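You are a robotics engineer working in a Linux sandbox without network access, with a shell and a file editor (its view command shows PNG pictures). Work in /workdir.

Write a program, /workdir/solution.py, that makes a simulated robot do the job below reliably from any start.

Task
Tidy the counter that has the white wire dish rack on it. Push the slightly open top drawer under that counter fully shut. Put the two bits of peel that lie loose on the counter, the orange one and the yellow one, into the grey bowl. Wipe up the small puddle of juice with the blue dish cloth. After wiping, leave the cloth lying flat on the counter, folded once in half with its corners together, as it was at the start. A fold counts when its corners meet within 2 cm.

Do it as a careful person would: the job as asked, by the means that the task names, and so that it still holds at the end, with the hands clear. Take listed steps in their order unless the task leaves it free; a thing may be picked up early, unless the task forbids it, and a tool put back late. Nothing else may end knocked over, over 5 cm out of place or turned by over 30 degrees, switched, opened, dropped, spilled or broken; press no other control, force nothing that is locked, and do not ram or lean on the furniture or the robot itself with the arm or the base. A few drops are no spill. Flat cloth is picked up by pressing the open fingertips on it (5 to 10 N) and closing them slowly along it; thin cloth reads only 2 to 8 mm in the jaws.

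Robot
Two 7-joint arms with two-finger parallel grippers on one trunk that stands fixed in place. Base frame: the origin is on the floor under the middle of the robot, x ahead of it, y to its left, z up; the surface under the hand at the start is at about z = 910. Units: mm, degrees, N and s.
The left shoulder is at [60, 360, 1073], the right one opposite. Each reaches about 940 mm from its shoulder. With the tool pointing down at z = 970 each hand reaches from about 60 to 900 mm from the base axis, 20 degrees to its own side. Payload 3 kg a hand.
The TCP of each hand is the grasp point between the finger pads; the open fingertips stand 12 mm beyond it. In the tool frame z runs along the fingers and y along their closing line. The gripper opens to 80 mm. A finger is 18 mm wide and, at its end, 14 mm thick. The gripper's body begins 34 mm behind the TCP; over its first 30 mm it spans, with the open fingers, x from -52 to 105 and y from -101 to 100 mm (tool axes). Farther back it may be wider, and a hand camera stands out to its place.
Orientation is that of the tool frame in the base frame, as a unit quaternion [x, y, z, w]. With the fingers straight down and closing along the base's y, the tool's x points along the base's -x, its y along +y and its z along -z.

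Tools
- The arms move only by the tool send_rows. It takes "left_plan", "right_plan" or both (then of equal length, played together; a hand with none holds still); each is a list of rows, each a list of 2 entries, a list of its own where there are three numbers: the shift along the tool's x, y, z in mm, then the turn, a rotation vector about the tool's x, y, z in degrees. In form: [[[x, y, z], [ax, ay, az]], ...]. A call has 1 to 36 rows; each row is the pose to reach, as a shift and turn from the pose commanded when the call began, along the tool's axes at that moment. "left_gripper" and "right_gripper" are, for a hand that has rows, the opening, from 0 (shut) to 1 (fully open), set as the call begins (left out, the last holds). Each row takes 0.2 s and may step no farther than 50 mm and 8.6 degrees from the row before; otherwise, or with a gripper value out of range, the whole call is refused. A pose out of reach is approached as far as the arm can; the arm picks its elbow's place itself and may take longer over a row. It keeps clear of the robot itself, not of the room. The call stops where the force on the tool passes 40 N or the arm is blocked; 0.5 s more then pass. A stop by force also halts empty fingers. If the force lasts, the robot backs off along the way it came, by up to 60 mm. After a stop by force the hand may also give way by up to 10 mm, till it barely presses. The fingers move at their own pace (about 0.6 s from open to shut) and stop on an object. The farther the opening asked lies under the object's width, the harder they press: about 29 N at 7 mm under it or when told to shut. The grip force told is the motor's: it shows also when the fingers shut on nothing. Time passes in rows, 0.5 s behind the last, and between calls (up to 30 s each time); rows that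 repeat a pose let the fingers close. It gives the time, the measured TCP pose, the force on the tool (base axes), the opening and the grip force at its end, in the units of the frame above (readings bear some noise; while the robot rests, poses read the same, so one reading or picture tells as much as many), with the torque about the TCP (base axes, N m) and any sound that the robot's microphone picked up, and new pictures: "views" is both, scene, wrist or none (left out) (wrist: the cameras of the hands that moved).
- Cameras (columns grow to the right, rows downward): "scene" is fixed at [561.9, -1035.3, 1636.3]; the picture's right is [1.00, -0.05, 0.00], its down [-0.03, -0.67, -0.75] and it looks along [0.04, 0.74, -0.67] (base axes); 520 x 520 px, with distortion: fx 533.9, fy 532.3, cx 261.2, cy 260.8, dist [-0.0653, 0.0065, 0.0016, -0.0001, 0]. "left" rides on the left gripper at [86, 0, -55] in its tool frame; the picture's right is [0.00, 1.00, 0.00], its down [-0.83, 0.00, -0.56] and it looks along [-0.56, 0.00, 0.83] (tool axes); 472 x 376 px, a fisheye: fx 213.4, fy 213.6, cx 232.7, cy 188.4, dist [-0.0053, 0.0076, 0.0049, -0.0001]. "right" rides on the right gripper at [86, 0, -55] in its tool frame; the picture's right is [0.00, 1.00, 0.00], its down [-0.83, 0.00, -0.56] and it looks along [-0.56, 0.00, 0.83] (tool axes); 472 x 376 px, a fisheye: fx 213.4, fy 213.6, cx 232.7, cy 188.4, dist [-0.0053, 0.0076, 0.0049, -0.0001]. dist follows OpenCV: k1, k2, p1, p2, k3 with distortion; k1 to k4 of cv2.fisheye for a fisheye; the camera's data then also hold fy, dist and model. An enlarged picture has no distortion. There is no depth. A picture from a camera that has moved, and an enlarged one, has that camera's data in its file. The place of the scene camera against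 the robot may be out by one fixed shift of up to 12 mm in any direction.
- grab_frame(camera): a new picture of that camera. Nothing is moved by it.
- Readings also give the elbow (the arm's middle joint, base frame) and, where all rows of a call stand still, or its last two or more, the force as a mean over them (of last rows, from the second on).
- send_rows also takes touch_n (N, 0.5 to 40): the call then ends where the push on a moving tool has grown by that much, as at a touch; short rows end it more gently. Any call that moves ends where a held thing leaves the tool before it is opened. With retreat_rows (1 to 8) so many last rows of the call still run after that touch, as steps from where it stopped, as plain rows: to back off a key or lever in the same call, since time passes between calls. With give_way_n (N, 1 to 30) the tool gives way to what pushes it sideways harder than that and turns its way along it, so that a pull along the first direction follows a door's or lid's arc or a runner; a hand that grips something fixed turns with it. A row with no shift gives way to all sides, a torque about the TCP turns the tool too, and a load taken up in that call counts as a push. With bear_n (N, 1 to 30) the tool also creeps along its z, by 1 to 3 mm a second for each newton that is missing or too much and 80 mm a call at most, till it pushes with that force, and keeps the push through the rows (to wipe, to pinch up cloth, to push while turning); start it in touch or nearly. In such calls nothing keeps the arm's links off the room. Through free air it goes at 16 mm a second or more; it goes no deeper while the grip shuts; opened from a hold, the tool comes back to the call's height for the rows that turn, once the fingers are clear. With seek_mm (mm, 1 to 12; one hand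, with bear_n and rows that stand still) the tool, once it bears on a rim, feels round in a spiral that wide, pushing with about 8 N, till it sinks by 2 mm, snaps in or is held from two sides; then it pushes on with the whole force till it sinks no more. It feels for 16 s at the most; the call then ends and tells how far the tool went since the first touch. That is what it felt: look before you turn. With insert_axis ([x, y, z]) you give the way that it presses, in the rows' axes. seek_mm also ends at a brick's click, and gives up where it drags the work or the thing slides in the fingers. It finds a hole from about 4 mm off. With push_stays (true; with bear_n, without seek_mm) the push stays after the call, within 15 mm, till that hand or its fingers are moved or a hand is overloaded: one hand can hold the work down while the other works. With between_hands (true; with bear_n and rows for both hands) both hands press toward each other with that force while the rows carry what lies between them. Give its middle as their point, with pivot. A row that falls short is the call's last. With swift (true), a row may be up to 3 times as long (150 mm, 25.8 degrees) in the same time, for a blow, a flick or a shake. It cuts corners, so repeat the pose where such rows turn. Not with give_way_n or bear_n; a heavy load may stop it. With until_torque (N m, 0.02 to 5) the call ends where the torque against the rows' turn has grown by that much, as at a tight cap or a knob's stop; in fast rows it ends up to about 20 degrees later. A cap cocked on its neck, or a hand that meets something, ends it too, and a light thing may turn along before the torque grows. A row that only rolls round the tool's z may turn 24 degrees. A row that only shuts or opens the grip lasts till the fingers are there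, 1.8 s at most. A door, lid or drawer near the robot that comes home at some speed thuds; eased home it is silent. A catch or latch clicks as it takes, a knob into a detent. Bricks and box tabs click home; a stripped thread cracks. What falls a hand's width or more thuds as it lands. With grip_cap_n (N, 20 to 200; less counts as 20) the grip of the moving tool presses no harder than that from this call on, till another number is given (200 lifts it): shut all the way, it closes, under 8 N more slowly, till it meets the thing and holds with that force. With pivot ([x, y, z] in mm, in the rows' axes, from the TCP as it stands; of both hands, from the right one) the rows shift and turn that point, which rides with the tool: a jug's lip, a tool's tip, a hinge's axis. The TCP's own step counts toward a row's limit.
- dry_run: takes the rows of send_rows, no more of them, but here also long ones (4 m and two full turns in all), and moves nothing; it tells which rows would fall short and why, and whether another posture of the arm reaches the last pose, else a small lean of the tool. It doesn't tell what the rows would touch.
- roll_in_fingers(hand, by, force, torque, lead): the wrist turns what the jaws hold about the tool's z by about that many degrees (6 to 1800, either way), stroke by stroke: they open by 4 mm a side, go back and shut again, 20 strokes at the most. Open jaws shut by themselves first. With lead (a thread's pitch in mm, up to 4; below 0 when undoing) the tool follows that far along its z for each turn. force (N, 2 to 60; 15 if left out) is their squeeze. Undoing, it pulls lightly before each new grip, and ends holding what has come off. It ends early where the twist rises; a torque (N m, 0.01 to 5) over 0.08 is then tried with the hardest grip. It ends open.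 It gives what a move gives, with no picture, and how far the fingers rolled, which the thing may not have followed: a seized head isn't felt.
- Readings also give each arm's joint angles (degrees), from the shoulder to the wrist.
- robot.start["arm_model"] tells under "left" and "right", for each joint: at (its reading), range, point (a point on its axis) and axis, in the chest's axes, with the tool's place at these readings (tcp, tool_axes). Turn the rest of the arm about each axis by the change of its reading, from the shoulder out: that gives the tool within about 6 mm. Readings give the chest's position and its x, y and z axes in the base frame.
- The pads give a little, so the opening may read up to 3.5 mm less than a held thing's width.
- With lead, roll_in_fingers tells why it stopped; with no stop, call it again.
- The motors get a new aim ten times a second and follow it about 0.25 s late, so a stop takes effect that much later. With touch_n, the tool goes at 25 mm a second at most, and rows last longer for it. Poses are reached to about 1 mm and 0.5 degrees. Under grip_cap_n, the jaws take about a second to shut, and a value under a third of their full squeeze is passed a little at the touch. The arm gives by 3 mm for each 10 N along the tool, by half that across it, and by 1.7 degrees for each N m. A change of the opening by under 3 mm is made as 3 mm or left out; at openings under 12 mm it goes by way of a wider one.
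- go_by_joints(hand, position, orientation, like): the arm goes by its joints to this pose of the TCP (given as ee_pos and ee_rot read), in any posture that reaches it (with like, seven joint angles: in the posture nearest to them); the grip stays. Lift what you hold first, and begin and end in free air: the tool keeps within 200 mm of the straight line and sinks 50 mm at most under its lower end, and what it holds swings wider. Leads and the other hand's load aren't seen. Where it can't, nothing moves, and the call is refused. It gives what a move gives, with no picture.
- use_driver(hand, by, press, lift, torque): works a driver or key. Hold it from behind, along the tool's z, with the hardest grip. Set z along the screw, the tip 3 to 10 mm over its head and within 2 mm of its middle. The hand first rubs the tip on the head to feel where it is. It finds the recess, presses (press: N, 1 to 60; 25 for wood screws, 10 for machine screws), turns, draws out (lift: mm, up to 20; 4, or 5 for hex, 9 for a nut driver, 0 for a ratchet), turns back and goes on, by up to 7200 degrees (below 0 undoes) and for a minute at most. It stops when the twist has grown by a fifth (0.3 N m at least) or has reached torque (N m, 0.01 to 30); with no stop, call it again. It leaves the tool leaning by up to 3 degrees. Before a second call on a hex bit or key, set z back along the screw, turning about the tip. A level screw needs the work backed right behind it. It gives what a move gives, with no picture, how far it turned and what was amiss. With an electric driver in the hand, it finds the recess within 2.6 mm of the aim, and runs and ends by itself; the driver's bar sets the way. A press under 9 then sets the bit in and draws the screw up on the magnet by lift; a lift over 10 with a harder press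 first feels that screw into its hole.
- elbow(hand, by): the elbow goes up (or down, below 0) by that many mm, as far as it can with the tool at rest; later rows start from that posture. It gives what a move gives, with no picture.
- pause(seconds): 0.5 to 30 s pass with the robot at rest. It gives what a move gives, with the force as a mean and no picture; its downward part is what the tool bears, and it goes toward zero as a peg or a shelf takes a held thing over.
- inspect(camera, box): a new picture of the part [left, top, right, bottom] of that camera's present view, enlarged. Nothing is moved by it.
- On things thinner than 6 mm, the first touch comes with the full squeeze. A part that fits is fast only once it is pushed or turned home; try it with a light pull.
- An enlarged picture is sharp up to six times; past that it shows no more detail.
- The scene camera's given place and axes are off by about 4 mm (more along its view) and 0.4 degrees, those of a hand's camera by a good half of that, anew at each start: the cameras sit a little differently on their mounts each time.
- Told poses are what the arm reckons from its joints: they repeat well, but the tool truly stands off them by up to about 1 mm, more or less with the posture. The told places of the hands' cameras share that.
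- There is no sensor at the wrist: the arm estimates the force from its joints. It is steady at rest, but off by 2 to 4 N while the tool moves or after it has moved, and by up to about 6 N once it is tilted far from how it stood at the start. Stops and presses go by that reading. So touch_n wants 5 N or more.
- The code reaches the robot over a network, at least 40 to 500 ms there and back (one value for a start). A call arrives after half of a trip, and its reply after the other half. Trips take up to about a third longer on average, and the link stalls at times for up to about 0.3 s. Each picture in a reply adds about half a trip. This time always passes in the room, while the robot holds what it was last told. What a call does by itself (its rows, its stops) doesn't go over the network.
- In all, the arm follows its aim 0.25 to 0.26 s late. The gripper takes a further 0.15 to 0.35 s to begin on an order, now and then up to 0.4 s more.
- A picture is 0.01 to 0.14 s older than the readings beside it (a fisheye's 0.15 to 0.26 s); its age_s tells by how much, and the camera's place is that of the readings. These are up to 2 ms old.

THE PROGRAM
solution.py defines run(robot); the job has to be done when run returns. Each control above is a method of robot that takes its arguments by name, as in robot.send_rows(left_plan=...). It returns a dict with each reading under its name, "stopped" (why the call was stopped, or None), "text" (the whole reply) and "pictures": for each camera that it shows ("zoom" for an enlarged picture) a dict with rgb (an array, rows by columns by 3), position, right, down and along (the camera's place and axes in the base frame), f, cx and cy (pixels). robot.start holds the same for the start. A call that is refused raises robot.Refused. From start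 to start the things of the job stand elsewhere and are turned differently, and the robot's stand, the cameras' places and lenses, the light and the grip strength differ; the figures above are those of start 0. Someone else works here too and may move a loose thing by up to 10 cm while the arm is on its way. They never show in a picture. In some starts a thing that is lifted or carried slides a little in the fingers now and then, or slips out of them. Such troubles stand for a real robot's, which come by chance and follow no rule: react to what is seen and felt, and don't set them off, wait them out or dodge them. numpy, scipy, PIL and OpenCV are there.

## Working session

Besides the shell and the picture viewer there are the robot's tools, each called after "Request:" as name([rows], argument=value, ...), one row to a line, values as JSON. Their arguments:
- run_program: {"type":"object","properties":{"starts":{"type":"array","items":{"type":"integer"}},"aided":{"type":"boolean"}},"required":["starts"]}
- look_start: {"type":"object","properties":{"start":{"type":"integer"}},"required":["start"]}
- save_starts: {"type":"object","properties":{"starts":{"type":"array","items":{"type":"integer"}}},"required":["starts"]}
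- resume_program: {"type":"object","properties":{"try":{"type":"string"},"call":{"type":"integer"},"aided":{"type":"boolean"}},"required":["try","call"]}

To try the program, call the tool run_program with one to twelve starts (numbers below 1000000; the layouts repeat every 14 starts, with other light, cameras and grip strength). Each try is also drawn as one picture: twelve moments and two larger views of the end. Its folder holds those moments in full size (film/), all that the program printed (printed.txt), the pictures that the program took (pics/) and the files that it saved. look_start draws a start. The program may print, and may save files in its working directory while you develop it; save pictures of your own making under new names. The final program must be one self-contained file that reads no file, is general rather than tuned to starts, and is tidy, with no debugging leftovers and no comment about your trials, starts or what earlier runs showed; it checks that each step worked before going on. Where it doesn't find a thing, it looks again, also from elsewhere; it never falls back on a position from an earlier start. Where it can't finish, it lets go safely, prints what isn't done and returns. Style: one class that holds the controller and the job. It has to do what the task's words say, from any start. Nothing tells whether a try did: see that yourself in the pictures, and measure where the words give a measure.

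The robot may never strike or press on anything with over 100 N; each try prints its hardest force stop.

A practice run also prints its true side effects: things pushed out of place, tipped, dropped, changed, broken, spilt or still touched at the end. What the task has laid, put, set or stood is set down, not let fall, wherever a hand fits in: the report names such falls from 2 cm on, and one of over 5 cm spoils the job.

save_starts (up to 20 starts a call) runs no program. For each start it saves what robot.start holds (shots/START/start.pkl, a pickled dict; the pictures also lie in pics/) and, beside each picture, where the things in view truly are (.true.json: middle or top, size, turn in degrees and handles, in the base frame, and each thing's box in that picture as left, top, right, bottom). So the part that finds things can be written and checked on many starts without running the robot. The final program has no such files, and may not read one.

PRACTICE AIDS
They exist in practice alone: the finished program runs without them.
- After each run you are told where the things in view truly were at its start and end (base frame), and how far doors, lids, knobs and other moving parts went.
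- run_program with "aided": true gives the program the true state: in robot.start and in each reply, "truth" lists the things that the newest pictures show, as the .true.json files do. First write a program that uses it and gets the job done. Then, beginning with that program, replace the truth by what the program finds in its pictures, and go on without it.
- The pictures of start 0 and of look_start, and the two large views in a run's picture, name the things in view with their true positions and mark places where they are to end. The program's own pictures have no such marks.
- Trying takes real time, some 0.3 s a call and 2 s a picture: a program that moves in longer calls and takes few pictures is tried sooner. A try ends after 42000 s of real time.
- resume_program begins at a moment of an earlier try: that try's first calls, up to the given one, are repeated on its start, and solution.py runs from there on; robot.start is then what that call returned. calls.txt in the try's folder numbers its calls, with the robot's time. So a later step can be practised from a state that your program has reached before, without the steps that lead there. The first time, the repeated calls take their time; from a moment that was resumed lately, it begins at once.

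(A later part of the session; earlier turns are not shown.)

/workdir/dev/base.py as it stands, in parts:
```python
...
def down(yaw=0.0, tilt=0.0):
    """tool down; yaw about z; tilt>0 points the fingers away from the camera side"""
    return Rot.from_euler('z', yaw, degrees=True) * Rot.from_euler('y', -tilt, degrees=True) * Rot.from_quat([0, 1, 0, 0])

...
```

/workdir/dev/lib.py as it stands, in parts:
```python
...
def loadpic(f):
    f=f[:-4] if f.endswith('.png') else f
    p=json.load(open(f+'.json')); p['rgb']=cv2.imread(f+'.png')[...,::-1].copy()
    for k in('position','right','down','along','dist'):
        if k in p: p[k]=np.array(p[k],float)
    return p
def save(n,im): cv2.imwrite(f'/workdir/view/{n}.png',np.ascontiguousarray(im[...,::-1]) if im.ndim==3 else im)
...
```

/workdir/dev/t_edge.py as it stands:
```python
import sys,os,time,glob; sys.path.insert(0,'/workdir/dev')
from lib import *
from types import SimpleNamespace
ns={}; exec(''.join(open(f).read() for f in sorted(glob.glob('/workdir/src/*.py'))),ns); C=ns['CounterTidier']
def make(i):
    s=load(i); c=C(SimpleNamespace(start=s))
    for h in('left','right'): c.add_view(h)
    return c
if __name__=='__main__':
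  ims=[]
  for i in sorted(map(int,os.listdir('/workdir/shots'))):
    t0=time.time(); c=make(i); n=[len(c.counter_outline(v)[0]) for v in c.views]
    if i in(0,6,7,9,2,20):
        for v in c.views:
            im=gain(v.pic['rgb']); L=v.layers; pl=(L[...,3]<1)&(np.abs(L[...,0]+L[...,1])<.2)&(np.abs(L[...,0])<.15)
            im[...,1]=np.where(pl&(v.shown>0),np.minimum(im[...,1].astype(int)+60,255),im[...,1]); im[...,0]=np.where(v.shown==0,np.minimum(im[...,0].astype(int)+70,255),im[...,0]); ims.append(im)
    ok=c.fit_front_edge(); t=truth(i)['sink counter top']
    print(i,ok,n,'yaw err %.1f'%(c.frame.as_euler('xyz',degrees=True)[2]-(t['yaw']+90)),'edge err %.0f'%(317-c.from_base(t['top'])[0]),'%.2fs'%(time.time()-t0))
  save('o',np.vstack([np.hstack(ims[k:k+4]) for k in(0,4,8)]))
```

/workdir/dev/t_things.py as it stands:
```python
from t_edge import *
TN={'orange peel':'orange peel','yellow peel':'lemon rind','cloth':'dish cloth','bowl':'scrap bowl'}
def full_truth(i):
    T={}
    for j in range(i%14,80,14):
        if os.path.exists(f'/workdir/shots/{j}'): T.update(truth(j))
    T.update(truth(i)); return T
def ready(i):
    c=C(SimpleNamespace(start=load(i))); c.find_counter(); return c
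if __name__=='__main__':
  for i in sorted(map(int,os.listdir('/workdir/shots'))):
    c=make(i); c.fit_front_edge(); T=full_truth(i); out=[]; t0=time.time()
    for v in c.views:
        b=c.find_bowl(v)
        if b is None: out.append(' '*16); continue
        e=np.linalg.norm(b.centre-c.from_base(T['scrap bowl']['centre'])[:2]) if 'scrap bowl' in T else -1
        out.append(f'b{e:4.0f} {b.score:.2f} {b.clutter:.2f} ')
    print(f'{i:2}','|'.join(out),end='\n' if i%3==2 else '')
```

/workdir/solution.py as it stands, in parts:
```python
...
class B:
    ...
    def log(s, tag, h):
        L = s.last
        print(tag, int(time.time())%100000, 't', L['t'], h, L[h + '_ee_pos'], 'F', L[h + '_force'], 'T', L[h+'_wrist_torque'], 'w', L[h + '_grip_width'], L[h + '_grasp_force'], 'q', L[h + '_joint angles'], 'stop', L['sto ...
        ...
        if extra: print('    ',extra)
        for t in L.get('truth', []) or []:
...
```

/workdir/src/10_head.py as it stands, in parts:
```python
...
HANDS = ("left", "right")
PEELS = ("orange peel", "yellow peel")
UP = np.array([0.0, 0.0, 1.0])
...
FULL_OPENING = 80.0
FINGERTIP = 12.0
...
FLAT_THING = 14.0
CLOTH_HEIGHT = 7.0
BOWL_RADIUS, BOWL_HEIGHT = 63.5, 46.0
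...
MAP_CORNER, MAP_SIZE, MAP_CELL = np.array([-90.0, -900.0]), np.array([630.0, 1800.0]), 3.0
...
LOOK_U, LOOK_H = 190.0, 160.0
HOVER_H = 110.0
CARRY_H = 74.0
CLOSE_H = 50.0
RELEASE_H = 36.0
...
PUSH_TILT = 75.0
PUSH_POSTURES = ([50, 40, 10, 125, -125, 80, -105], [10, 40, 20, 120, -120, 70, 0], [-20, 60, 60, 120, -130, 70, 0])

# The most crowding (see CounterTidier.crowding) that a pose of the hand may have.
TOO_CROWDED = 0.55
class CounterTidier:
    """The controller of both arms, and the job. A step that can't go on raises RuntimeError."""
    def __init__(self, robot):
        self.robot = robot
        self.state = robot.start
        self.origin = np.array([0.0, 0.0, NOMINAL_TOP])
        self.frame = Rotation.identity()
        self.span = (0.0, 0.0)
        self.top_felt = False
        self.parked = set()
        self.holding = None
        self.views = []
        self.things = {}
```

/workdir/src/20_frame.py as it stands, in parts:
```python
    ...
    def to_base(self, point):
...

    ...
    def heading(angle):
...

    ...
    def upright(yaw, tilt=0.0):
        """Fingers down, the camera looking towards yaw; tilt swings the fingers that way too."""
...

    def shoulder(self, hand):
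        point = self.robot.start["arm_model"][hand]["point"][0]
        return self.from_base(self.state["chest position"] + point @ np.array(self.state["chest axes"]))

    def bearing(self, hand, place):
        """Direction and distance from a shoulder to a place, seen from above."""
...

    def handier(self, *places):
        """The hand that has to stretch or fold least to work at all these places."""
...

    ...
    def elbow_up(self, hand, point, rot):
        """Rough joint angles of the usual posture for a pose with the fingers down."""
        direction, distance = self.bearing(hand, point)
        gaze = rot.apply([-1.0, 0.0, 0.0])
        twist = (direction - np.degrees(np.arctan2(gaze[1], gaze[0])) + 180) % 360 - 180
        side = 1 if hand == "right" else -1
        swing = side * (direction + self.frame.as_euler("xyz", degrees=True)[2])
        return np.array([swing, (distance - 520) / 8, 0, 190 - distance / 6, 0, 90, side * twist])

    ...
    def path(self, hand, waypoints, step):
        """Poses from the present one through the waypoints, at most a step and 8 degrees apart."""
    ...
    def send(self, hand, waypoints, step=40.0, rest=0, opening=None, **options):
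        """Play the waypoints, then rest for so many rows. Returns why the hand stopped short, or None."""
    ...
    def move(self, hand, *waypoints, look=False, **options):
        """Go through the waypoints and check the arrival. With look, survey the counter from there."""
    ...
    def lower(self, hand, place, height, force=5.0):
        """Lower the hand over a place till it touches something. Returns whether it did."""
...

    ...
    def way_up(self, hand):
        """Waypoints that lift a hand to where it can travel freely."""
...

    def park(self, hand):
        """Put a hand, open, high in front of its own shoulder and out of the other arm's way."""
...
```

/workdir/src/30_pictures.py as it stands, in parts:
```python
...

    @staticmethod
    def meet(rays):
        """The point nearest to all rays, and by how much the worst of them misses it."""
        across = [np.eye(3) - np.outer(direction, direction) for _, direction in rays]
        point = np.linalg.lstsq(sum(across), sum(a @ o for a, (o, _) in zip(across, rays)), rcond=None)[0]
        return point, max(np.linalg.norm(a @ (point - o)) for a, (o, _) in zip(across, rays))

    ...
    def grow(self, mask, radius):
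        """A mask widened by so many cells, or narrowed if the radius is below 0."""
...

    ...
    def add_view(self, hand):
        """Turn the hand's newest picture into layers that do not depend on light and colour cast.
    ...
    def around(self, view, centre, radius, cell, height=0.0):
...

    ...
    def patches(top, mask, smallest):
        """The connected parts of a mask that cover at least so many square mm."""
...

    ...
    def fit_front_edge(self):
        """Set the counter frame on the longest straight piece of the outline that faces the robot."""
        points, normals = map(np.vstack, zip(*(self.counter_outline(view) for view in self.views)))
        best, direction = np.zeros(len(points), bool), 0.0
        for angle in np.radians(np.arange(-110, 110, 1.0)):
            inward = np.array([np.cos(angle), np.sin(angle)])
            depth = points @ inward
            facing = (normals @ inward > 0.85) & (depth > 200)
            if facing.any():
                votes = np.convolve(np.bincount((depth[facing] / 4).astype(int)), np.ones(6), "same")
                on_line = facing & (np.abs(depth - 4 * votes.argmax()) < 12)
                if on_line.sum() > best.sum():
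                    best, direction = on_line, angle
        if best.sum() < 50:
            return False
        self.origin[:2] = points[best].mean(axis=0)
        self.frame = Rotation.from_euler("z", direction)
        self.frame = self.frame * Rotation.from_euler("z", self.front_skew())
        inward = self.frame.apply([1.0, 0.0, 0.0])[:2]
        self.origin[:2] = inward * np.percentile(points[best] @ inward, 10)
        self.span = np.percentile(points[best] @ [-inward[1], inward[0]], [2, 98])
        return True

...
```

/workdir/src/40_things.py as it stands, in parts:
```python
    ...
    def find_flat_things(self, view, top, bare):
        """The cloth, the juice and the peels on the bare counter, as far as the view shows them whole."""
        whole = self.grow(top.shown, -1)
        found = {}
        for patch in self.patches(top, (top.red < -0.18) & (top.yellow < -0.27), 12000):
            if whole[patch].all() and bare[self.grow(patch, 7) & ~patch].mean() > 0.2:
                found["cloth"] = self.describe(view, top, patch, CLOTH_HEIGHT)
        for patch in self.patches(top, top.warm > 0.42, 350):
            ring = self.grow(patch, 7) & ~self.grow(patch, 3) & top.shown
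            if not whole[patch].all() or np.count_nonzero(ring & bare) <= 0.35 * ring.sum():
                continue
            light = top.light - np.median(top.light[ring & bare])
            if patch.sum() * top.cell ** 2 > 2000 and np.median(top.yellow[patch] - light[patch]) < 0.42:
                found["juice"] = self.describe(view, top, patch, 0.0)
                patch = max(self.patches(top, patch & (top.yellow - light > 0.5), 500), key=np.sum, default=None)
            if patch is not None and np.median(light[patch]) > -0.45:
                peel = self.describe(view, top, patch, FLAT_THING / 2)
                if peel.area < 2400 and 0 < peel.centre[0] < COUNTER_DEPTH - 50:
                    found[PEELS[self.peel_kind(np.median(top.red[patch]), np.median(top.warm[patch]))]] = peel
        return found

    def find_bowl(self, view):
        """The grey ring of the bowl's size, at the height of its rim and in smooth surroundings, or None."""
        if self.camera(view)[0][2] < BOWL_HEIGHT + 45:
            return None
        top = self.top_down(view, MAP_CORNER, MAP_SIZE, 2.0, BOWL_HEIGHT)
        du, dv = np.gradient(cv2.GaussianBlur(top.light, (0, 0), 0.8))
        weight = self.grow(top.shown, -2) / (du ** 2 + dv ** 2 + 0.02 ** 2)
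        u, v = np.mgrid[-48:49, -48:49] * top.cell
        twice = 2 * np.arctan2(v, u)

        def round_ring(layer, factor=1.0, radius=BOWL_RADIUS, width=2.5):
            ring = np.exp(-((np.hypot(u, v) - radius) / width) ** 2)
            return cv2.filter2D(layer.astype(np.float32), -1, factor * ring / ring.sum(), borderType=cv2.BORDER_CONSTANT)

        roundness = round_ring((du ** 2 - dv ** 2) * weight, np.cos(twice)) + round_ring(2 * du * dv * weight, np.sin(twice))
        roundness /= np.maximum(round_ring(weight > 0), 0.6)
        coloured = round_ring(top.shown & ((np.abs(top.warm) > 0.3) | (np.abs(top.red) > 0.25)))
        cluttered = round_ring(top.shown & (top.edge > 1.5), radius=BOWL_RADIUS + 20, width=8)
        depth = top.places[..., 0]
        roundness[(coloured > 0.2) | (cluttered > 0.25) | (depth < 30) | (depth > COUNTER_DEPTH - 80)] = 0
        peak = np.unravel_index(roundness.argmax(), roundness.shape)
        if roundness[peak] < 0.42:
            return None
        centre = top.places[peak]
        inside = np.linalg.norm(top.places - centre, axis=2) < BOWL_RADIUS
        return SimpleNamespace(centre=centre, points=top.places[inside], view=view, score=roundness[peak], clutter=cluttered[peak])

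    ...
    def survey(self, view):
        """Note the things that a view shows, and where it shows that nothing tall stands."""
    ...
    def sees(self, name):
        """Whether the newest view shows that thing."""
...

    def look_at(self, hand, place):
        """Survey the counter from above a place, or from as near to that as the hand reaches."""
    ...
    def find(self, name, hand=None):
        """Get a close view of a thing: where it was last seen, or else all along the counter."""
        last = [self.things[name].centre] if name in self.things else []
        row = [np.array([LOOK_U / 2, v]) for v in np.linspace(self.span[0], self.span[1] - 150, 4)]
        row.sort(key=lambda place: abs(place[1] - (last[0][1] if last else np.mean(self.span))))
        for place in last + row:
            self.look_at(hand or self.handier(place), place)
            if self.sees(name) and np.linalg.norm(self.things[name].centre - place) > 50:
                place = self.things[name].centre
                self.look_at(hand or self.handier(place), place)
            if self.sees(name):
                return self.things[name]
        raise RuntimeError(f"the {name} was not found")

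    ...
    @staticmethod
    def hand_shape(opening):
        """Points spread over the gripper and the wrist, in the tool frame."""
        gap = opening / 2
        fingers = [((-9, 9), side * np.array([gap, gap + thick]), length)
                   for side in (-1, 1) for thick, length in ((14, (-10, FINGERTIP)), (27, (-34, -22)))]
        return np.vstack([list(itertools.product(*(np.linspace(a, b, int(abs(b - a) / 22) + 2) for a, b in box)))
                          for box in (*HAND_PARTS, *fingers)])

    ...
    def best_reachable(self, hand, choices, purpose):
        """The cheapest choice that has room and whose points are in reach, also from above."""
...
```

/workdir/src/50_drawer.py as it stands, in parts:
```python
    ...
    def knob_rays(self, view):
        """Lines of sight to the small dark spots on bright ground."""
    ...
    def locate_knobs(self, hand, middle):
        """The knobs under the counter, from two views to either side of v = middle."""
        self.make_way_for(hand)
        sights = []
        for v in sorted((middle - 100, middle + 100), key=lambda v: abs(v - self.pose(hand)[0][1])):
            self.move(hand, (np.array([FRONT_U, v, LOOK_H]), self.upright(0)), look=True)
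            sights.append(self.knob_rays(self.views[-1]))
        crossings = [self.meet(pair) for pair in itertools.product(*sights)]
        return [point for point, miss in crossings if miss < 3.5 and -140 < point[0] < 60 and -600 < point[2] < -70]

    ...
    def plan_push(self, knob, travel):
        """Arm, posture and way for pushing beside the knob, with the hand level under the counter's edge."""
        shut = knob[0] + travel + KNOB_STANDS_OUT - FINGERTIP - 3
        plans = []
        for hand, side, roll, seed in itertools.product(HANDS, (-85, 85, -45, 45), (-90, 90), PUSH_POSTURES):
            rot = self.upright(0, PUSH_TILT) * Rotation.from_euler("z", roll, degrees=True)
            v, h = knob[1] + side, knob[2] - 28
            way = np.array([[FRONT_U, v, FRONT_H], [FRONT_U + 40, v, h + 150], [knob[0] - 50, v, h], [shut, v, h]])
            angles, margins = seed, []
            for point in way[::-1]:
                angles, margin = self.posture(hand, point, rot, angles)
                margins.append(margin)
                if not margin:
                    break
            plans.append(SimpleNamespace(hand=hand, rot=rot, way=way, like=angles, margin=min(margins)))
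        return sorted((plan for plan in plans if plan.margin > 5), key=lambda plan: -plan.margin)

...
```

```bash
cd /workdir && python3 - <<'E'
import re
def sub(f,a,b):
    s=open(f).read(); assert a in s,(f,a); open(f,'w').write(s.replace(a,b))
sub('src/10_head.py','PUSH_POSTURES = ([50, 40, 10, 125, -125, 80, -105], [10, 40, 20, 120, -120, 70, 0], [-20, 60, 60, 120, -130, 70, 0])','PUSH_POSTURE = (45, 45, 10, 115, -125, 70, -110)')
sub('src/10_head.py','        self.span = (0.0, 0.0)\n','')
sub('src/30_pictures.py','        self.span = np.percentile(points[best] @ [-inward[1], inward[0]], [2, 98])\n','')
sub('src/50_drawer.py','''        for hand, side, roll, seed in itertools.product(HANDS, (-85, 85, -45, 45), (-90, 90), PUSH_POSTURES):
            rot = self.upright(0, PUSH_TILT) * Rotation.from_euler("z", roll, degrees=True)
''','''        for hand, side in itertools.product(HANDS, (-60, 60)):
            rot = self.upright(0, PUSH_TILT) * Rotation.from_euler("z", 90 if hand == "right" else -90, degrees=True)
''')
sub('src/50_drawer.py','angles, margins = seed, []','angles, margins = PUSH_POSTURE, []')
sub('src/50_drawer.py','''                if not margin:
                    break
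''','')
sub('src/40_things.py','(cluttered > 0.25)','(cluttered > 0.33)')
sub('src/40_things.py','''        row = [np.array([LOOK_U / 2, v]) for v in np.linspace(self.span[0], self.span[1] - 150, 4)]
        row.sort(key=lambda place: abs(place[1] - (last[0][1] if last else np.mean(self.span))))
''','''        known = MAP_CORNER[1] + MAP_CELL * np.nonzero(sum(view.low for view in self.views))[1]
        right, left = np.percentile(known, [4, 85])
        row = [np.array([LOOK_U / 2, v]) for v in np.linspace(right, left, 4)]
        if last:
            row.sort(key=lambda place: abs(place[1] - last[0][1]))
''')
E
cat > src/60_peels.py <<'E'

    # ------------------------------------------------------------------ the peels

    @staticmethod
    def yaw_of(rot):
        gaze = rot.apply([-1.0, 0.0, 0.0])
        return np.degrees(np.arctan2(gaze[1], gaze[0]))

    def bowl_contents(self, bowl):
        """Places (from the bowl's middle) of all that lies in the bowl, and the area of each peel's colour."""
        top = self.around(bowl.view, bowl.centre, BOWL_RADIUS, 1.5, height=FLAT_THING + 4)
        places = top.places - bowl.centre
        scraps = top.shown & (np.linalg.norm(places, axis=2) < BOWL_RADIUS - 8) & (top.warm > 0.35)
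        kinds = self.peel_kind(top.red, top.warm)[self.grow(self.grow(scraps & (top.warm > 0.85), -1), 1)]
        return places[scraps], dict(zip(PEELS, np.bincount(kinds, minlength=2) * top.cell ** 2))

    def plan_grasp(self, hand, peel, name):
        """A turn of the hand that has room and closes across the peel's width, as far as can be."""
        obstacles = self.obstacles(name)
        direction, _ = self.bearing(hand, peel.centre)
        point = np.append(peel.centre, FINGERTIP + 2)
        choices = []
        for yaw in direction + np.arange(-100, 101, 10):
            opening = min(np.ptp(peel.points @ self.heading(yaw + 90)) + 24, FULL_OPENING)
            shape = self.hand_shape(opening)
            askew = abs((yaw - peel.angle + 90) % 180 - 90)
            for tilt in (0, 15):
                rot = self.upright(yaw, tilt)
                choices.append(SimpleNamespace(rot=rot, points=[point], opening=opening,
                                               crowding=self.crowding(obstacles, shape, point, rot),
                                               cost=(askew / 90) ** 2 + tilt / 100 + abs(yaw - direction) / 900))
        return self.best_reachable(hand, choices, f"grasp the {name}")

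    def plan_release(self, hand, bowl, contents, name):
        """A spot in the bowl beside what lies in it, with the fingers closing along the bowl's wall."""
        obstacles = self.obstacles(name)
        obstacles[1] = (obstacles[1][0], BOWL_HEIGHT, 10)
        direction, _ = self.bearing(hand, bowl.centre)
        present = self.yaw_of(self.pose(hand)[1])
        shape = self.hand_shape(0, fingers=False)
        choices = []
        for yaw, side, tilt in itertools.product(direction + np.arange(-100, 101, 10), (-1, 1), (0, 15)):
            offset = side * 20 * self.heading(yaw)
            point, rot = np.append(bowl.centre + offset, RELEASE_H), self.upright(yaw, tilt)
            covered = np.count_nonzero(np.linalg.norm(contents - 1.3 * offset, axis=1) < 22) / 600
            if abs(yaw - present) < 160:
                choices.append(SimpleNamespace(rot=rot, points=[point],
                                               crowding=self.crowding(obstacles, shape, point, rot),
                                               cost=covered + tilt / 150 + abs(yaw - present) / 900))
        return self.best_reachable(hand, choices, "get into the bowl")

    def touch_counter(self, hand, place):
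        """Lower the open fingers until they stand on the counter; the first time, this sets its height."""
        for _ in range(2):
            self.lower(hand, place, 0.0)
            point, rot = self.pose(hand)
            tips = point[2] + rot.apply([[x, 0, FINGERTIP] for x in (-9, 9)])[:, 2].min()
            if tips < (4 if self.top_felt else 11):
                if self.state["stopped"] and not self.top_felt:
                    self.origin[2] += tips
                    self.top_felt = True
                return
        raise RuntimeError("the fingers came down on something")

    def holds(self, hand):
        return 8 < self.opening(hand) < 60 and self.state[f"{hand}_grasp_force"] > 5

    def pick_up(self, hand, name):
        """Approach a peel till a view from close by confirms its place, then grip and lift it."""
        for _ in range(4):
            peel = self.find(name, hand)
            grasp = self.plan_grasp(hand, peel, name)
            self.move(hand, *((np.append(peel.centre, h), grasp.rot) for h in (HOVER_H, CLOSE_H)),
                      opening=grasp.opening, look=True)
            if self.sees(name) and np.linalg.norm(self.things[name].centre - peel.centre) < 12:
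                break
        else:
            raise RuntimeError(f"the {name} did not stay in place")
        self.touch_counter(hand, self.things[name].centre)
        point, rot = self.pose(hand)
        self.move(hand, (point + 2 * UP, rot), rest=6, opening=0, grip_cap_n=20)
        if not self.holds(hand):
            raise RuntimeError(f"the fingers missed the {name}")
        self.holding = hand

    def carry(self, hand, place, rot, name):
        """Take the held peel over a place, on the lowest route that has room, and look from there."""
        start, start_rot = self.pose(hand)
        obstacles, shape = self.obstacles(name), self.hand_shape(self.opening(hand))
        end = (np.append(place, CARRY_H), rot)
        routes = [[(np.append(start[:2], h), start_rot), (np.append(place, h), rot), end] for h in (CARRY_H, HOVER_H)]
        over_all = [*self.way_up(hand), (np.array([min(place[0], LOOK_U), place[1], LOOK_H]), rot), *routes[1][1:]]
        allowed = 0.1 + self.crowding(obstacles[:1], shape, *routes[0][0]) + self.crowding(obstacles[:1], shape, *end)
        route = next((route for route in routes if start[2] < HOVER_H and
                      all(self.crowding(obstacles[:1], shape, *pose) < allowed
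                          for pose in self.path(hand, route, 25) if pose[0][2] > CARRY_H - 1)), over_all)
        self.move(hand, *route, step=25, look=True)
        if not self.holds(hand):
            raise RuntimeError(f"the {name} slipped out of the fingers")

    def lay_in_bowl(self, hand, name, bowl):
        """Bring the held peel over the bowl, make sure that the bowl is still there, and set it down."""
        for _ in range(4):
            release = self.plan_release(hand, bowl, self.bowl_contents(bowl)[0], name)
            spot = release.points[0][:2]
            self.carry(hand, spot, release.rot, name)
            if self.sees("bowl") and np.linalg.norm(self.things["bowl"].centre - bowl.centre) < 10:
                break
            bowl = self.find("bowl", hand)
        else:
            raise RuntimeError("the bowl did not stay in place")
        if self.lower(hand, spot, RELEASE_H) and self.pose(hand)[0][2] > RELEASE_H + 15:
            self.lower(hand, spot, RELEASE_H)
        self.let_go(hand)

    def let_go(self, hand):
        """Open the fingers a little, where they are, and rise."""
        self.holding = None
        point, rot = self.pose(hand)
        self.move(hand, (point, rot), rest=3, opening=self.opening(hand) + 12)
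        self.move(hand, (point + 45 * UP, rot), step=20)

    def put_in_bowl(self, name):
        """Fetch a peel until it is seen in the bowl; after a miss or a slip, look for it anew."""
        trouble = None
        bowl = self.find("bowl")
        before = self.bowl_contents(bowl)[1][name]
        for _ in range(5):
            hand = self.handier(*(self.things[thing].centre for thing in ("bowl", name) if thing in self.things))
            try:
                self.pick_up(hand, name)
                self.lay_in_bowl(hand, name, bowl)
            except RuntimeError as error:
                trouble = error
                self.set_down()
            bowl = self.find("bowl")
            if self.bowl_contents(bowl)[1][name] > before + 150 and not self.sees(name):
                return
        raise RuntimeError(trouble or f"the {name} is not seen in the bowl")

    def set_down(self):
        """Lay a peel that is still held on the nearest free part of the counter."""
        hand = self.holding
        if hand and self.holds(hand):
            point, rot = self.pose(hand)
            obstacles, shape = self.obstacles(), self.hand_shape(FULL_OPENING)
            places = [point[:2] + shift for shift in itertools.product(range(-150, 151, 30), repeat=2)]
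            place = min((place for place in places if 50 < place[0] < max(LOOK_U, point[0] + 1)),
                        key=lambda place: np.linalg.norm(place - point[:2]) / 500
                        + self.crowding(obstacles, shape, np.append(place, FINGERTIP + 2), rot))
            self.move(hand, *((np.append(over, HOVER_H), rot) for over in (point[:2], place)), (np.append(place, CLOSE_H), rot))
            self.lower(hand, place, FINGERTIP)
            self.let_go(hand)
        self.holding = None
E
cat > src/70_wipe.py <<'E'

    # ------------------------------------------------------------------ the juice

    def plan_wipe(self, hand, cloth, juice, home):
        """Where to press on the cloth, and where the hand must go to rub the juice and to bring the cloth home.

        Both fingertips press on the folded cloth, so that it slides as one piece and keeps its fold.
        """
        obstacles = self.obstacles("cloth")
        direction, _ = self.bearing(hand, cloth.centre)
        along, across = self.heading(cloth.angle), self.heading(cloth.angle + 90)
        shift = juice.centre - cloth.centre
        spare = (cloth.size[0] - juice.size[0]) / 4
        shift -= np.clip(shift @ along, -spare, spare) * along
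        stroke = np.clip((cloth.size[1] - np.ptp(juice.points @ across)) / 2 - 6, 10, 25) * across
        shifts = [0 * shift, shift + stroke, shift - stroke, home - cloth.centre]
        choices = []
        for turns, tilt, offset in itertools.product(range(-4, 5), (0, 15), (0, -25, 25)):
            yaw = cloth.angle + 90 * turns
            if abs(yaw - direction) < 110:
                rot = self.upright(yaw, tilt)
                opening = FULL_OPENING if turns % 2 else cloth.size[1] / 2
                points = [np.append(cloth.centre + offset * along + move, FINGERTIP + CLOTH_HEIGHT) for move in shifts]
                shape = self.hand_shape(opening)
                choices.append(SimpleNamespace(rot=rot, points=points, opening=opening,
                                               crowding=max(self.crowding(obstacles, shape, point, rot) for point in points),
                                               cost=0.3 * (turns % 2) + tilt / 150 + abs(offset) / 125))
        return self.best_reachable(hand, choices, "wipe")

    def press_on_cloth(self, hand, juice, first_place):
        """Stand the fingertips on the cloth, once a view from right above confirms its place."""
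        for _ in range(4):
            cloth = self.find("cloth", hand)
            moved = np.linalg.norm(cloth.centre - first_place) > 25
            wipe = self.plan_wipe(hand, cloth, juice, first_place if moved else cloth.centre)
            place = wipe.points[0][:2]
            self.move(hand, *((np.append(place, h), wipe.rot) for h in (HOVER_H, CLOSE_H)), opening=wipe.opening, look=True)
            if self.lies_there(cloth, self.views[-1]):
                if not self.lower(hand, place, 0.0) or self.pose(hand)[0][2] > FINGERTIP + FLAT_THING + 10:
                    self.lower(hand, place, 0.0)
                return cloth, wipe
        raise RuntimeError("the cloth did not stay in place")

    def lies_there(self, cloth, view):
        """Whether a view, which may show only part of the cloth, shows it where it was."""
        top = self.around(view, cloth.centre, 180, MAP_CELL, height=CLOTH_HEIGHT)
        axes = np.array([self.heading(cloth.angle), self.heading(cloth.angle + 90)])
        outside = (np.abs((top.places - cloth.centre) @ axes.T) - cloth.size / 2).max(axis=2)
        blue = self.blue(top) & (top.places[..., 0] > 0)
        wrong = top.shown & np.where(blue, outside > 10, outside < -10)
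        return wrong.sum() < 0.03 * np.count_nonzero(top.shown & (outside < 0))

    def rub(self, hand, wipe):
        """Slide the cloth onto the juice, rub to and fro, and slide it home, all under a light press."""
        point, rot = self.pose(hand)
        _, there, back, home = ((point + target - wipe.points[0], rot) for target in wipe.points)
        self.send(hand, [(point, rot)], rest=2, bear_n=PRESS)
        for waypoints in ([there, back] * 3, [there, back] * 4, [home]):
            self.move(hand, *waypoints, step=11, bear_n=PRESS)
        self.move(hand, (self.pose(hand)[0] + 40 * UP, rot), step=10)

    def juice_left(self, juice, view):
        """How much warmer in colour the puddle's place is than the counter round it."""
        top = self.around(view, juice.centre, 80, MAP_CELL)
        puddle = np.zeros_like(top.shown)
        puddle[tuple(((juice.points - top.places[0, 0]) / top.cell).round().astype(int).T)] = True
        grey = top.shown & ~self.grow(self.blue(top), 4)
        ring = self.grow(puddle, 10) & ~self.grow(puddle, 4) & grey
        if grey[puddle].mean() < 0.8 or not ring.any():
            raise RuntimeError("the puddle's place could not be checked")
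        return top.warm[puddle & grey].mean() - np.median(top.warm[ring])

    def wipe_up(self):
        first_place = (self.things.get("cloth") or self.find("cloth")).centre
        juice = self.things.get("juice") or self.find("juice")
        hand = self.handier(first_place, juice.centre)
        self.look_at(hand, juice.centre)
        juice = self.things["juice"]
        folded = None
        for _ in range(3):
            cloth, wipe = self.press_on_cloth(hand, juice, first_place)
            folded = cloth.size if folded is None else folded
            self.rub(hand, wipe)
            self.things.pop("cloth")
            self.look_at(hand, juice.centre)
            if self.juice_left(juice, self.views[-1]) < 0.02:
                break
        else:
            raise RuntimeError("some juice is left")
        self.look_at(hand, first_place)
        cloth = self.things["cloth"] if self.sees("cloth") else self.find("cloth", hand)
        if np.abs(cloth.size - folded).max() > 15:
            raise RuntimeError("the juice is gone, but the cloth no longer lies folded as it did")
E
cat > src/80_job.py <<'E'

    # ------------------------------------------------------------------ the job

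    def attempt(self, what, step, *arguments):
        """Run a step; if it fails, say so. Returns whether it worked."""
        try:
            step(*arguments)
        except (RuntimeError, self.robot.Refused) as error:
            print(f"Not done: {what} ({error}).")
            return False
        return True

    def withdraw(self):
        self.set_down()
        for hand in HANDS:
            self.park(hand)

    def tidy(self):
        if not self.attempt("the whole job", self.find_counter):
            return
        done = [self.attempt("shutting the drawer", self.shut_drawer),
                *(self.attempt(f"putting the {name} into the bowl", self.put_in_bowl, name) for name in PEELS),
                self.attempt("wiping up the juice", self.wipe_up),
                self.attempt("taking the hands clear", self.withdraw)]
        if all(done):
            print("The counter is tidy.")


def run(robot):
    CounterTidier(robot).tidy()
E
python3 - <<'E'
def sub(f,a,b):
    s=open(f).read(); assert a in s,(f,a); open(f,'w').write(s.replace(a,b))
sub('/workdir/src/40_things.py','''    def hand_shape(opening):''','''    def hand_shape(opening=None):''')
sub('/workdir/src/40_things.py','''        """Points spread over the gripper and the wrist, in the tool frame."""
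        gap = opening / 2
        fingers = [((-9, 9), side * np.array([gap, gap + thick]), length)
                   for side in (-1, 1) for thick, length in ((14, (-10, FINGERTIP)), (27, (-34, -22)))]
''','''        """Points spread over the gripper and the wrist, and over the fingers if their opening is given."""
        fingers = [((-9, 9), (side * opening / 2, side * (opening / 2 + thick)), length) for side in (-1, 1)
                   for thick, length in ((14, (-10, FINGERTIP)), (27, (-34, -22))) if opening]
''')
sub('/workdir/src/60_peels.py','self.hand_shape(0, fingers=False)','self.hand_shape()')
sub('/workdir/src/60_peels.py','        obstacles[1] = (obstacles[1][0], BOWL_HEIGHT, 10)\n','')
sub('/workdir/src/40_things.py','self.patches(top, (top.red < -0.18) & (top.yellow < -0.27), 12000)','self.patches(top, self.blue(top), 12000)')
sub('/workdir/src/40_things.py','''    @staticmethod
    def peel_kind''','''    @staticmethod
    def blue(top):
        return top.shown & (top.red < -0.18) & (top.yellow < -0.27)

    @staticmethod
    def peel_kind''')
sub('/workdir/src/10_head.py','# The most crowding','# How hard the fingertips press on the cloth, in N.\nPRESS = 8.0\n\n# The most crowding')
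s=open('/workdir/src/60_peels.py').read(); a=s.index('    @staticmethod\n    def yaw_of'); b=s.index('    def bowl_contents'); blk=s[a:b]; open('/workdir/src/60_peels.py','w').write(s[:a]+s[b:])
sub('/workdir/src/20_frame.py','    def shoulder(self, hand):',blk+'    def shoulder(self, hand):')
sub('/workdir/src/20_frame.py','''        gaze = rot.apply([-1.0, 0.0, 0.0])
        twist = (direction - np.degrees(np.arctan2(gaze[1], gaze[0])) + 180) % 360 - 180
''','''        twist = (direction - self.yaw_of(rot) + 180) % 360 - 180
''')
E
cd dev && cat > t_plan.py <<'E'
from t_things import *
from scipy.spatial.transform import Rotation as Rot
def yt(c,r): return '%4.0f/%2.0f'%(c.yaw_of(r),np.degrees(np.arccos(-r.apply([0,0,1])[2])))
ims=[]
for i in (list(map(int,sys.argv[1:])) or [0,1,2,3,4,5,62,7,8,9,10,11,12,13]):
    c=ready(i); t0=time.time(); s=f'{i:2} '
    for n in ns['PEELS']:
        try:
            p=c.things[n]; b=c.things['bowl']; h=c.handier(p.centre,b.centre); g=c.plan_grasp(h,p,n)
            s+=f'| {h[0]} {yt(c,g.rot)} ang{p.angle%180:4.0f} op{g.opening:3.0f} cr{g.crowding:.2f} '
            r=c.plan_release(h,b,c.bowl_contents(b)[0],n); s+=f'-> {yt(c,r.rot)} cr{r.crowding:.2f} '
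        except Exception as e: s+=repr(e)
    try:
        cl,j=c.things['cloth'],c.things['juice']; h=c.handier(cl.centre,j.centre); w=c.plan_wipe(h,cl,j,cl.centre)
        s+=f'| wipe {h[0]} {yt(c,w.rot)} cr{w.crowding:.2f} cost{w.cost:.2f}'
    except Exception as e: s+=repr(e)
    print(s,'%.1fs'%(time.time()-t0))
    o=c.obstacles(); ims.append((np.dstack([d==0 for d,_,_ in o])*255).astype(np.uint8)[:,::-1])
while len(ims)%3: ims.append(ims[0]*0)
save('o',np.vstack([np.hstack([np.pad(x,((2,2),(2,2),(0,0)),constant_values=128) for x in ims[k:k+3]]) for k in range(0,len(ims),3)]))
E
python3 t_plan.py
```

```text
 0 | r   35/ 0 ang   9 op 55 cr0.00 ->    1/ 0 cr0.00 | r   -7/nan ang 172 op 51 cr0.00 ->    1/ 0 cr0.00 | wipe l   -1/ 0 cr0.00 cost0.00 0.1s
 1 | r   35/ 0 ang  43 op 51 cr0.00 ->   -1/ 0 cr0.00 | r   16/ 0 ang  30 op 48 cr0.00 ->   -1/ 0 cr0.00 | wipe l   -1/nan cr0.00 cost0.00 0.1s
 2 | r   44/ 0 ang  69 op 53 cr0.01 ->    3/ 0 cr0.00 | r  109/nan ang 118 op 53 cr0.00 ->    3/ 0 cr0.00 | wipe r   -2/ 0 cr0.00 cost0.00 0.1s
 3 | r   42/15 ang  75 op 58 cr0.04 ->    1/ 0 cr0.00 | r   35/ 0 ang  38 op 49 cr0.00 ->    1/ 0 cr0.00 | wipe r   -2/ 0 cr0.00 cost0.00 0.1s
 4 | r  109/15 ang  62 op 60 cr0.01 ->    3/15 cr0.09 | r  -26/ 0 ang 157 op 49 cr0.00 ->    3/15 cr0.09 | wipe l   -1/nan cr0.00 cost0.00 0.6s
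 5 | r   -3/ 0 ang 174 op 51 cr0.00 ->    3/ 0 cr0.00 | r   57/ 0 ang  54 op 50 cr0.00 ->    3/ 0 cr0.00 | wipe l   -1/ 0 cr0.00 cost0.00 0.1s
62 | r  -46/nan ang 126 op 51 cr0.00 RuntimeError('the right hand has no room or reach to get into the bowl')RuntimeError('the right hand has no room or reach to grasp the yellow peel')| wipe r   -2/ 0 cr0.00 cost0.00 0.1s
 7 | r   18/ 0 ang 154 op 59 cr0.00 ->  -63/ 0 cr0.01 | r   21/ 0 ang  42 op 55 cr0.03 ->  -63/ 0 cr0.01 | wipe r   -2/15 cr0.00 cost0.10 0.1s
 8 | r  -38/ 0 ang 142 op 53 cr0.00 ->    1/ 0 cr0.00 | r   53/15 ang 125 op 62 cr0.00 ->    1/ 0 cr0.00 | wipe l   -1/ 0 cr0.00 cost0.00 0.2s
 9 | r  -69/ 0 ang 107 op 54 cr0.00 ->   12/nan cr0.00 | r   77/ 0 ang  82 op 49 cr0.00 ->   12/nan cr0.00 | wipe l   -2/nan cr0.00 cost0.00 0.1s
10 | r  -57/ 0 ang 116 op 52 cr0.00 ->  -64/ 0 cr0.00 | r  -74/ 0 ang 107 op 55 cr0.00 ->  -64/ 0 cr0.00 | wipe l   -2/ 0 cr0.00 cost0.00 0.3s
11 | r   76/15 ang 109 op 58 cr0.18 ->   42/ 0 cr0.00 | r    6/ 0 ang   4 op 54 cr0.00 ->   42/ 0 cr0.00 | wipe l   -1/ 0 cr0.00 cost0.00 0.2s
12 | r  -17/15 ang 116 op 60 cr0.02 ->  -45/ 0 cr0.00 | r  -47/ 0 ang 135 op 55 cr0.00 ->  -45/ 0 cr0.00 | wipe l   -1/ 0 cr0.00 cost0.00 0.1s
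13 | r   29/15 ang  34 op 50 cr0.00 ->    1/nan cr0.00 | r  -61/ 0 ang 116 op 53 cr0.00 ->    1/nan cr0.00 | wipe r   -2/ 0 cr0.00 cost0.00 0.1s/workdir/dev/t_plan.py:3: RuntimeWarning: invalid value encountered in arccos
  def yt(c,r): return '%4.0f/%2.0f'%(c.yaw_of(r),np.degrees(np.arccos(-r.apply([0,0,1])[2])))
```

View /workdir/view/o.png

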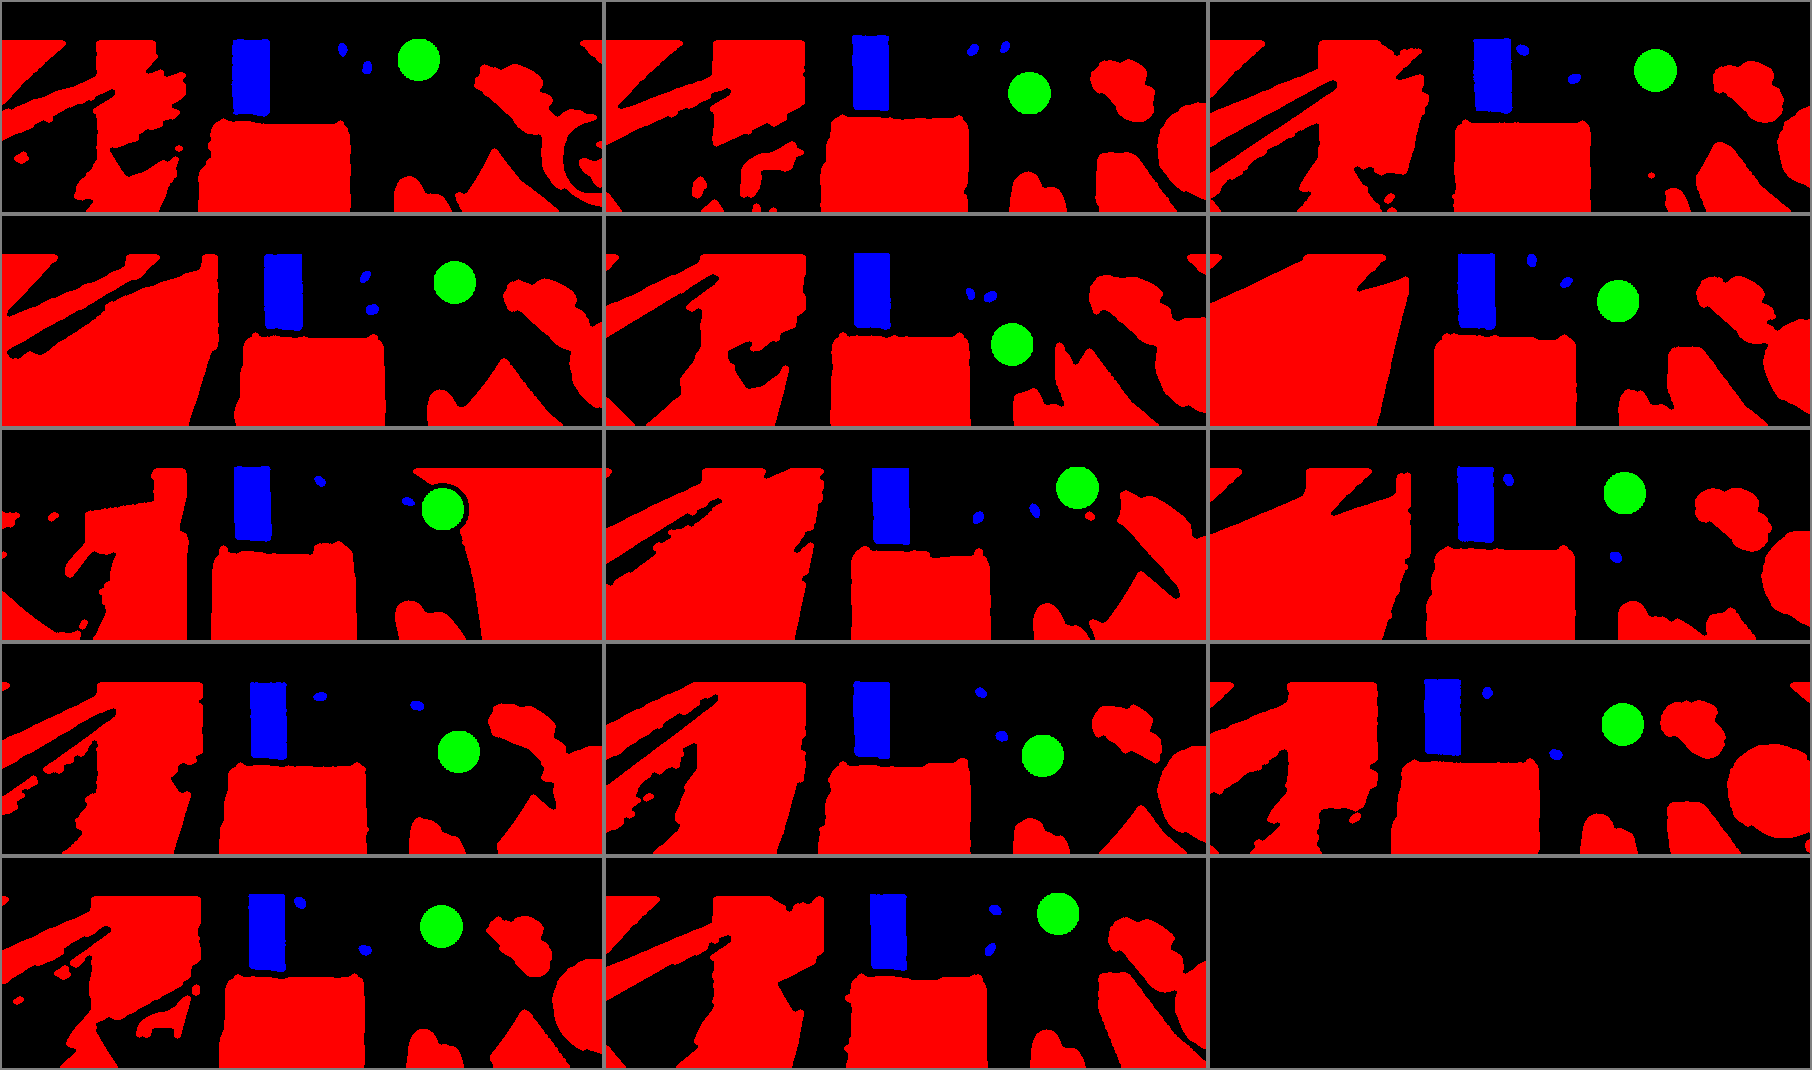

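```bash
cd /workdir && python3 - <<'E'
def sub(f,a,b):
    s=open(f).read(); assert a in s,(f,a); open(f,'w').write(s.replace(a,b))
sub('src/10_head.py','        self.top_felt','        self.span = (0.0, 0.0)\n        self.top_felt')
sub('src/30_pictures.py','''@ inward, 10)
''','''@ inward, 10)
        self.span = np.percentile(points[best] @ [-inward[1], inward[0]], [5, 95])
''')
sub('src/40_things.py','''        known = MAP_CORNER[1] + MAP_CELL * np.nonzero(sum(view.low for view in self.views))[1]
        right, left = np.percentile(known, [4, 85])
        row = [np.array([LOOK_U / 2, v]) for v in np.linspace(right, left, 4)]
''','''        row = [np.array([LOOK_U / 2, v]) for v in np.linspace(*self.span, 4)]
''')
E
head -12 runs/004_start0/calls.txt | cut -c1-200; ls runs/004_start0; cd dev; cat > t_k.py <<'E'
from t_things import *
from scipy.spatial.transform import Rotation as Rot
c=ready(0); c.origin[2]=915
def feed(name,h,w=80):
    p=loadpic('/workdir/runs/004_start0/pics/'+name); st=dict(c.state)
    A=np.array([[0,1,0],[-.83,0,-.56],[-.56,0,.83]]); M=np.array([p['right'],p['down'],p['along']])
    R=Rot.align_vectors(M,A)[0]; st[h+'_ee_rot']=R.as_quat(); st[h+'_ee_pos']=p['position']-R.apply([86,0,-55]); st[h+'_grip_width']=w; st['pictures']={h:p}
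    c.state=st; v=c.add_view(h); c.survey(v); return v
S=[]
for n,h in(('001_left','left'),('001_right','right'),('009_right','right')):
    v=feed(n,h); r=c.knob_rays(v); S.append(r); print(n,len(r))
import itertools
for a,b in itertools.product(S[0],S[1]):
    p,m=c.meet([a,b])
    if m<3.5 and -140<p[0]<60 and -600<p[2]<-70: print(c.to_base(p).round(),round(m,1))
for n,w in(('011_right',80),('012_right',56),('019_right',27),('022_right',38)):
    c.holding='right' if n[:3]=='019' else None
    v=feed(n,'right',w); print(n,{k:(c.to_base([*t.centre,0])[:2].round().tolist(),round(getattr(t,'score',0),2)) for k,t in c.things.items() if t.view is v})
    if c.sees('bowl'): p,a=c.bowl_contents(c.things['bowl']); print('   ',len(p),a)
E
python3 t_k.py
```

```text
1 2.4 s send_rows
2 5.2 s send_rows
3 5.6 s dry_run
4 12.3 s send_rows
5 13.9 s send_rows
6 19.1 s send_rows
7 21.4 s send_rows
8 27.7 s send_rows
9 30.6 s send_rows
10 32.3 s send_rows
11 35.5 s send_rows
12 36.6 s send_rows
calls.txt
film
film.png
pics
printed.txt
solution.py
001_left 7
001_right 7
009_right 6
[601. 123. 605.] 2.0
[540. 123. 772.] 1.9
[ 601. -320.  770.] 3.0
011_right {'yellow peel': ([633.0, -127.0], 0), 'orange peel': ([687.0, -200.0], 0), 'juice': ([734.0, -1.0], 0), 'bowl': ([663.0, -352.0], np.float32(0.85))}
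    388 {'orange peel': np.float64(0.0), 'yellow peel': np.float64(0.0)}
012_right {'yellow peel': ([631.0, -128.0], 0), 'orange peel': ([682.0, -201.0], 0)}
019_right {'bowl': ([655.0, -348.0], np.float32(0.77))}
    54 {'orange peel': np.float64(0.0), 'yellow peel': np.float64(0.0)}
022_right {'bowl': ([655.0, -350.0], np.float32(0.83))}
    668 {'orange peel': np.float64(1003.5), 'yellow peel': np.float64(0.0)}
```

```bash
cd /workdir && sed -i 's/if miss < 3.5 and/if miss < 5 and/' src/50_drawer.py && cat > dev/debug_tail.py <<'E'


import pickle as _pk, time as _tm, traceback as _tb
class _Spy:
    def __init__(s, r): s.r = r; s.start = r.start; s.Refused = r.Refused; s.log = [('start', {}, r.start)]
    def __getattr__(s, n):
        def call(**kw):
            o = getattr(s.r, n)(**kw); s.log.append((n, kw, o))
            h = kw.get('hand') or ('left' if 'left_plan' in kw else 'right')
            k = {a: (len(b) if a.endswith('plan') else b) for a, b in kw.items() if a not in ('position', 'orientation', 'like', 'hand')}
            f = lambda v: [round(x) for x in v]
            hd = [l for l in o['text'].split('\n') if 'heard' in l]
            print(f"  [{len(s.log)-1}] {o['t']:.1f}", k, o[h + '_ee_pos'], 'F', f(o[h + '_force']), 'w', o[h + '_grip_width'], o[h + '_grasp_force'], 'q', f(o[h + '_joint angles']), (o['stopped'] or '')[:70], *hd)
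            return o
        return call
def _wrap(name, show):
    f = getattr(CounterTidier, name)
    def g(self, *a, **k):
        try: o = f(self, *a, **k)
        except RuntimeError as e:
            print('!!', name, e); raise
        t = show(self, a, o)
        if t: print(name, t)
        return o
    setattr(CounterTidier, name, g)
_xy = lambda s, c: s.to_base([*c[:2], 0])[:2].round().astype(int).tolist()
_ch = lambda s, a, o: f"yaw {s.yaw_of(o.rot):.0f} tilt {np.degrees(np.arccos(min(1,-o.rot.apply([0,0,1])[2]))):.0f} crowd {o.crowding:.2f} cost {o.cost:.2f} at {_xy(s, o.points[0])}"
_wrap('survey', lambda s, a, o: str({n[:6]: (_xy(s, t.centre), round(float(getattr(t, 'score', 0) or getattr(t, 'area', 0)), 2), *(t.size.round().tolist() if n == 'cloth' else [])) for n, t in s.things.items() if t.view is a[0]}))
_wrap('locate_knobs', lambda s, a, o: str([s.to_base(p).round().tolist() for p in o]))
_wrap('find_open_drawer', lambda s, a, o: str(o))
for _n in ('plan_grasp', 'plan_release', 'plan_wipe'): _wrap(_n, _ch)
_wrap('bowl_contents', lambda s, a, o: str((len(o[0]), {k: float(v) for k, v in o[1].items()})))
_wrap('juice_left', lambda s, a, o: f'{o:.3f}')
_wrap('lies_there', lambda s, a, o: str(o))
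_wrap('touch_counter', lambda s, a, o: f'top {s.origin[2]:.1f}')
for _n in ('pick_up', 'lay_in_bowl'): _wrap(_n, lambda s, a, o: 'ok')
def run(robot):
    spy = _Spy(robot)
    try: CounterTidier(spy).tidy()
    except Exception: _tb.print_exc(); print(_tb.format_exc())
    _pk.dump(spy.log, open('log.pkl', 'wb'))
E
cat > build.sh <<'E'
#!/bin/sh
cd /workdir; cat src/*.py > solution.py; [ "$1" = d ] && cat dev/debug_tail.py >> solution.py; python3 -c "import ast;ast.parse(open('solution.py').read())"; wc -l solution.py
E
chmod +x build.sh; ./build.sh d
```

```text
1018 solution.py
```

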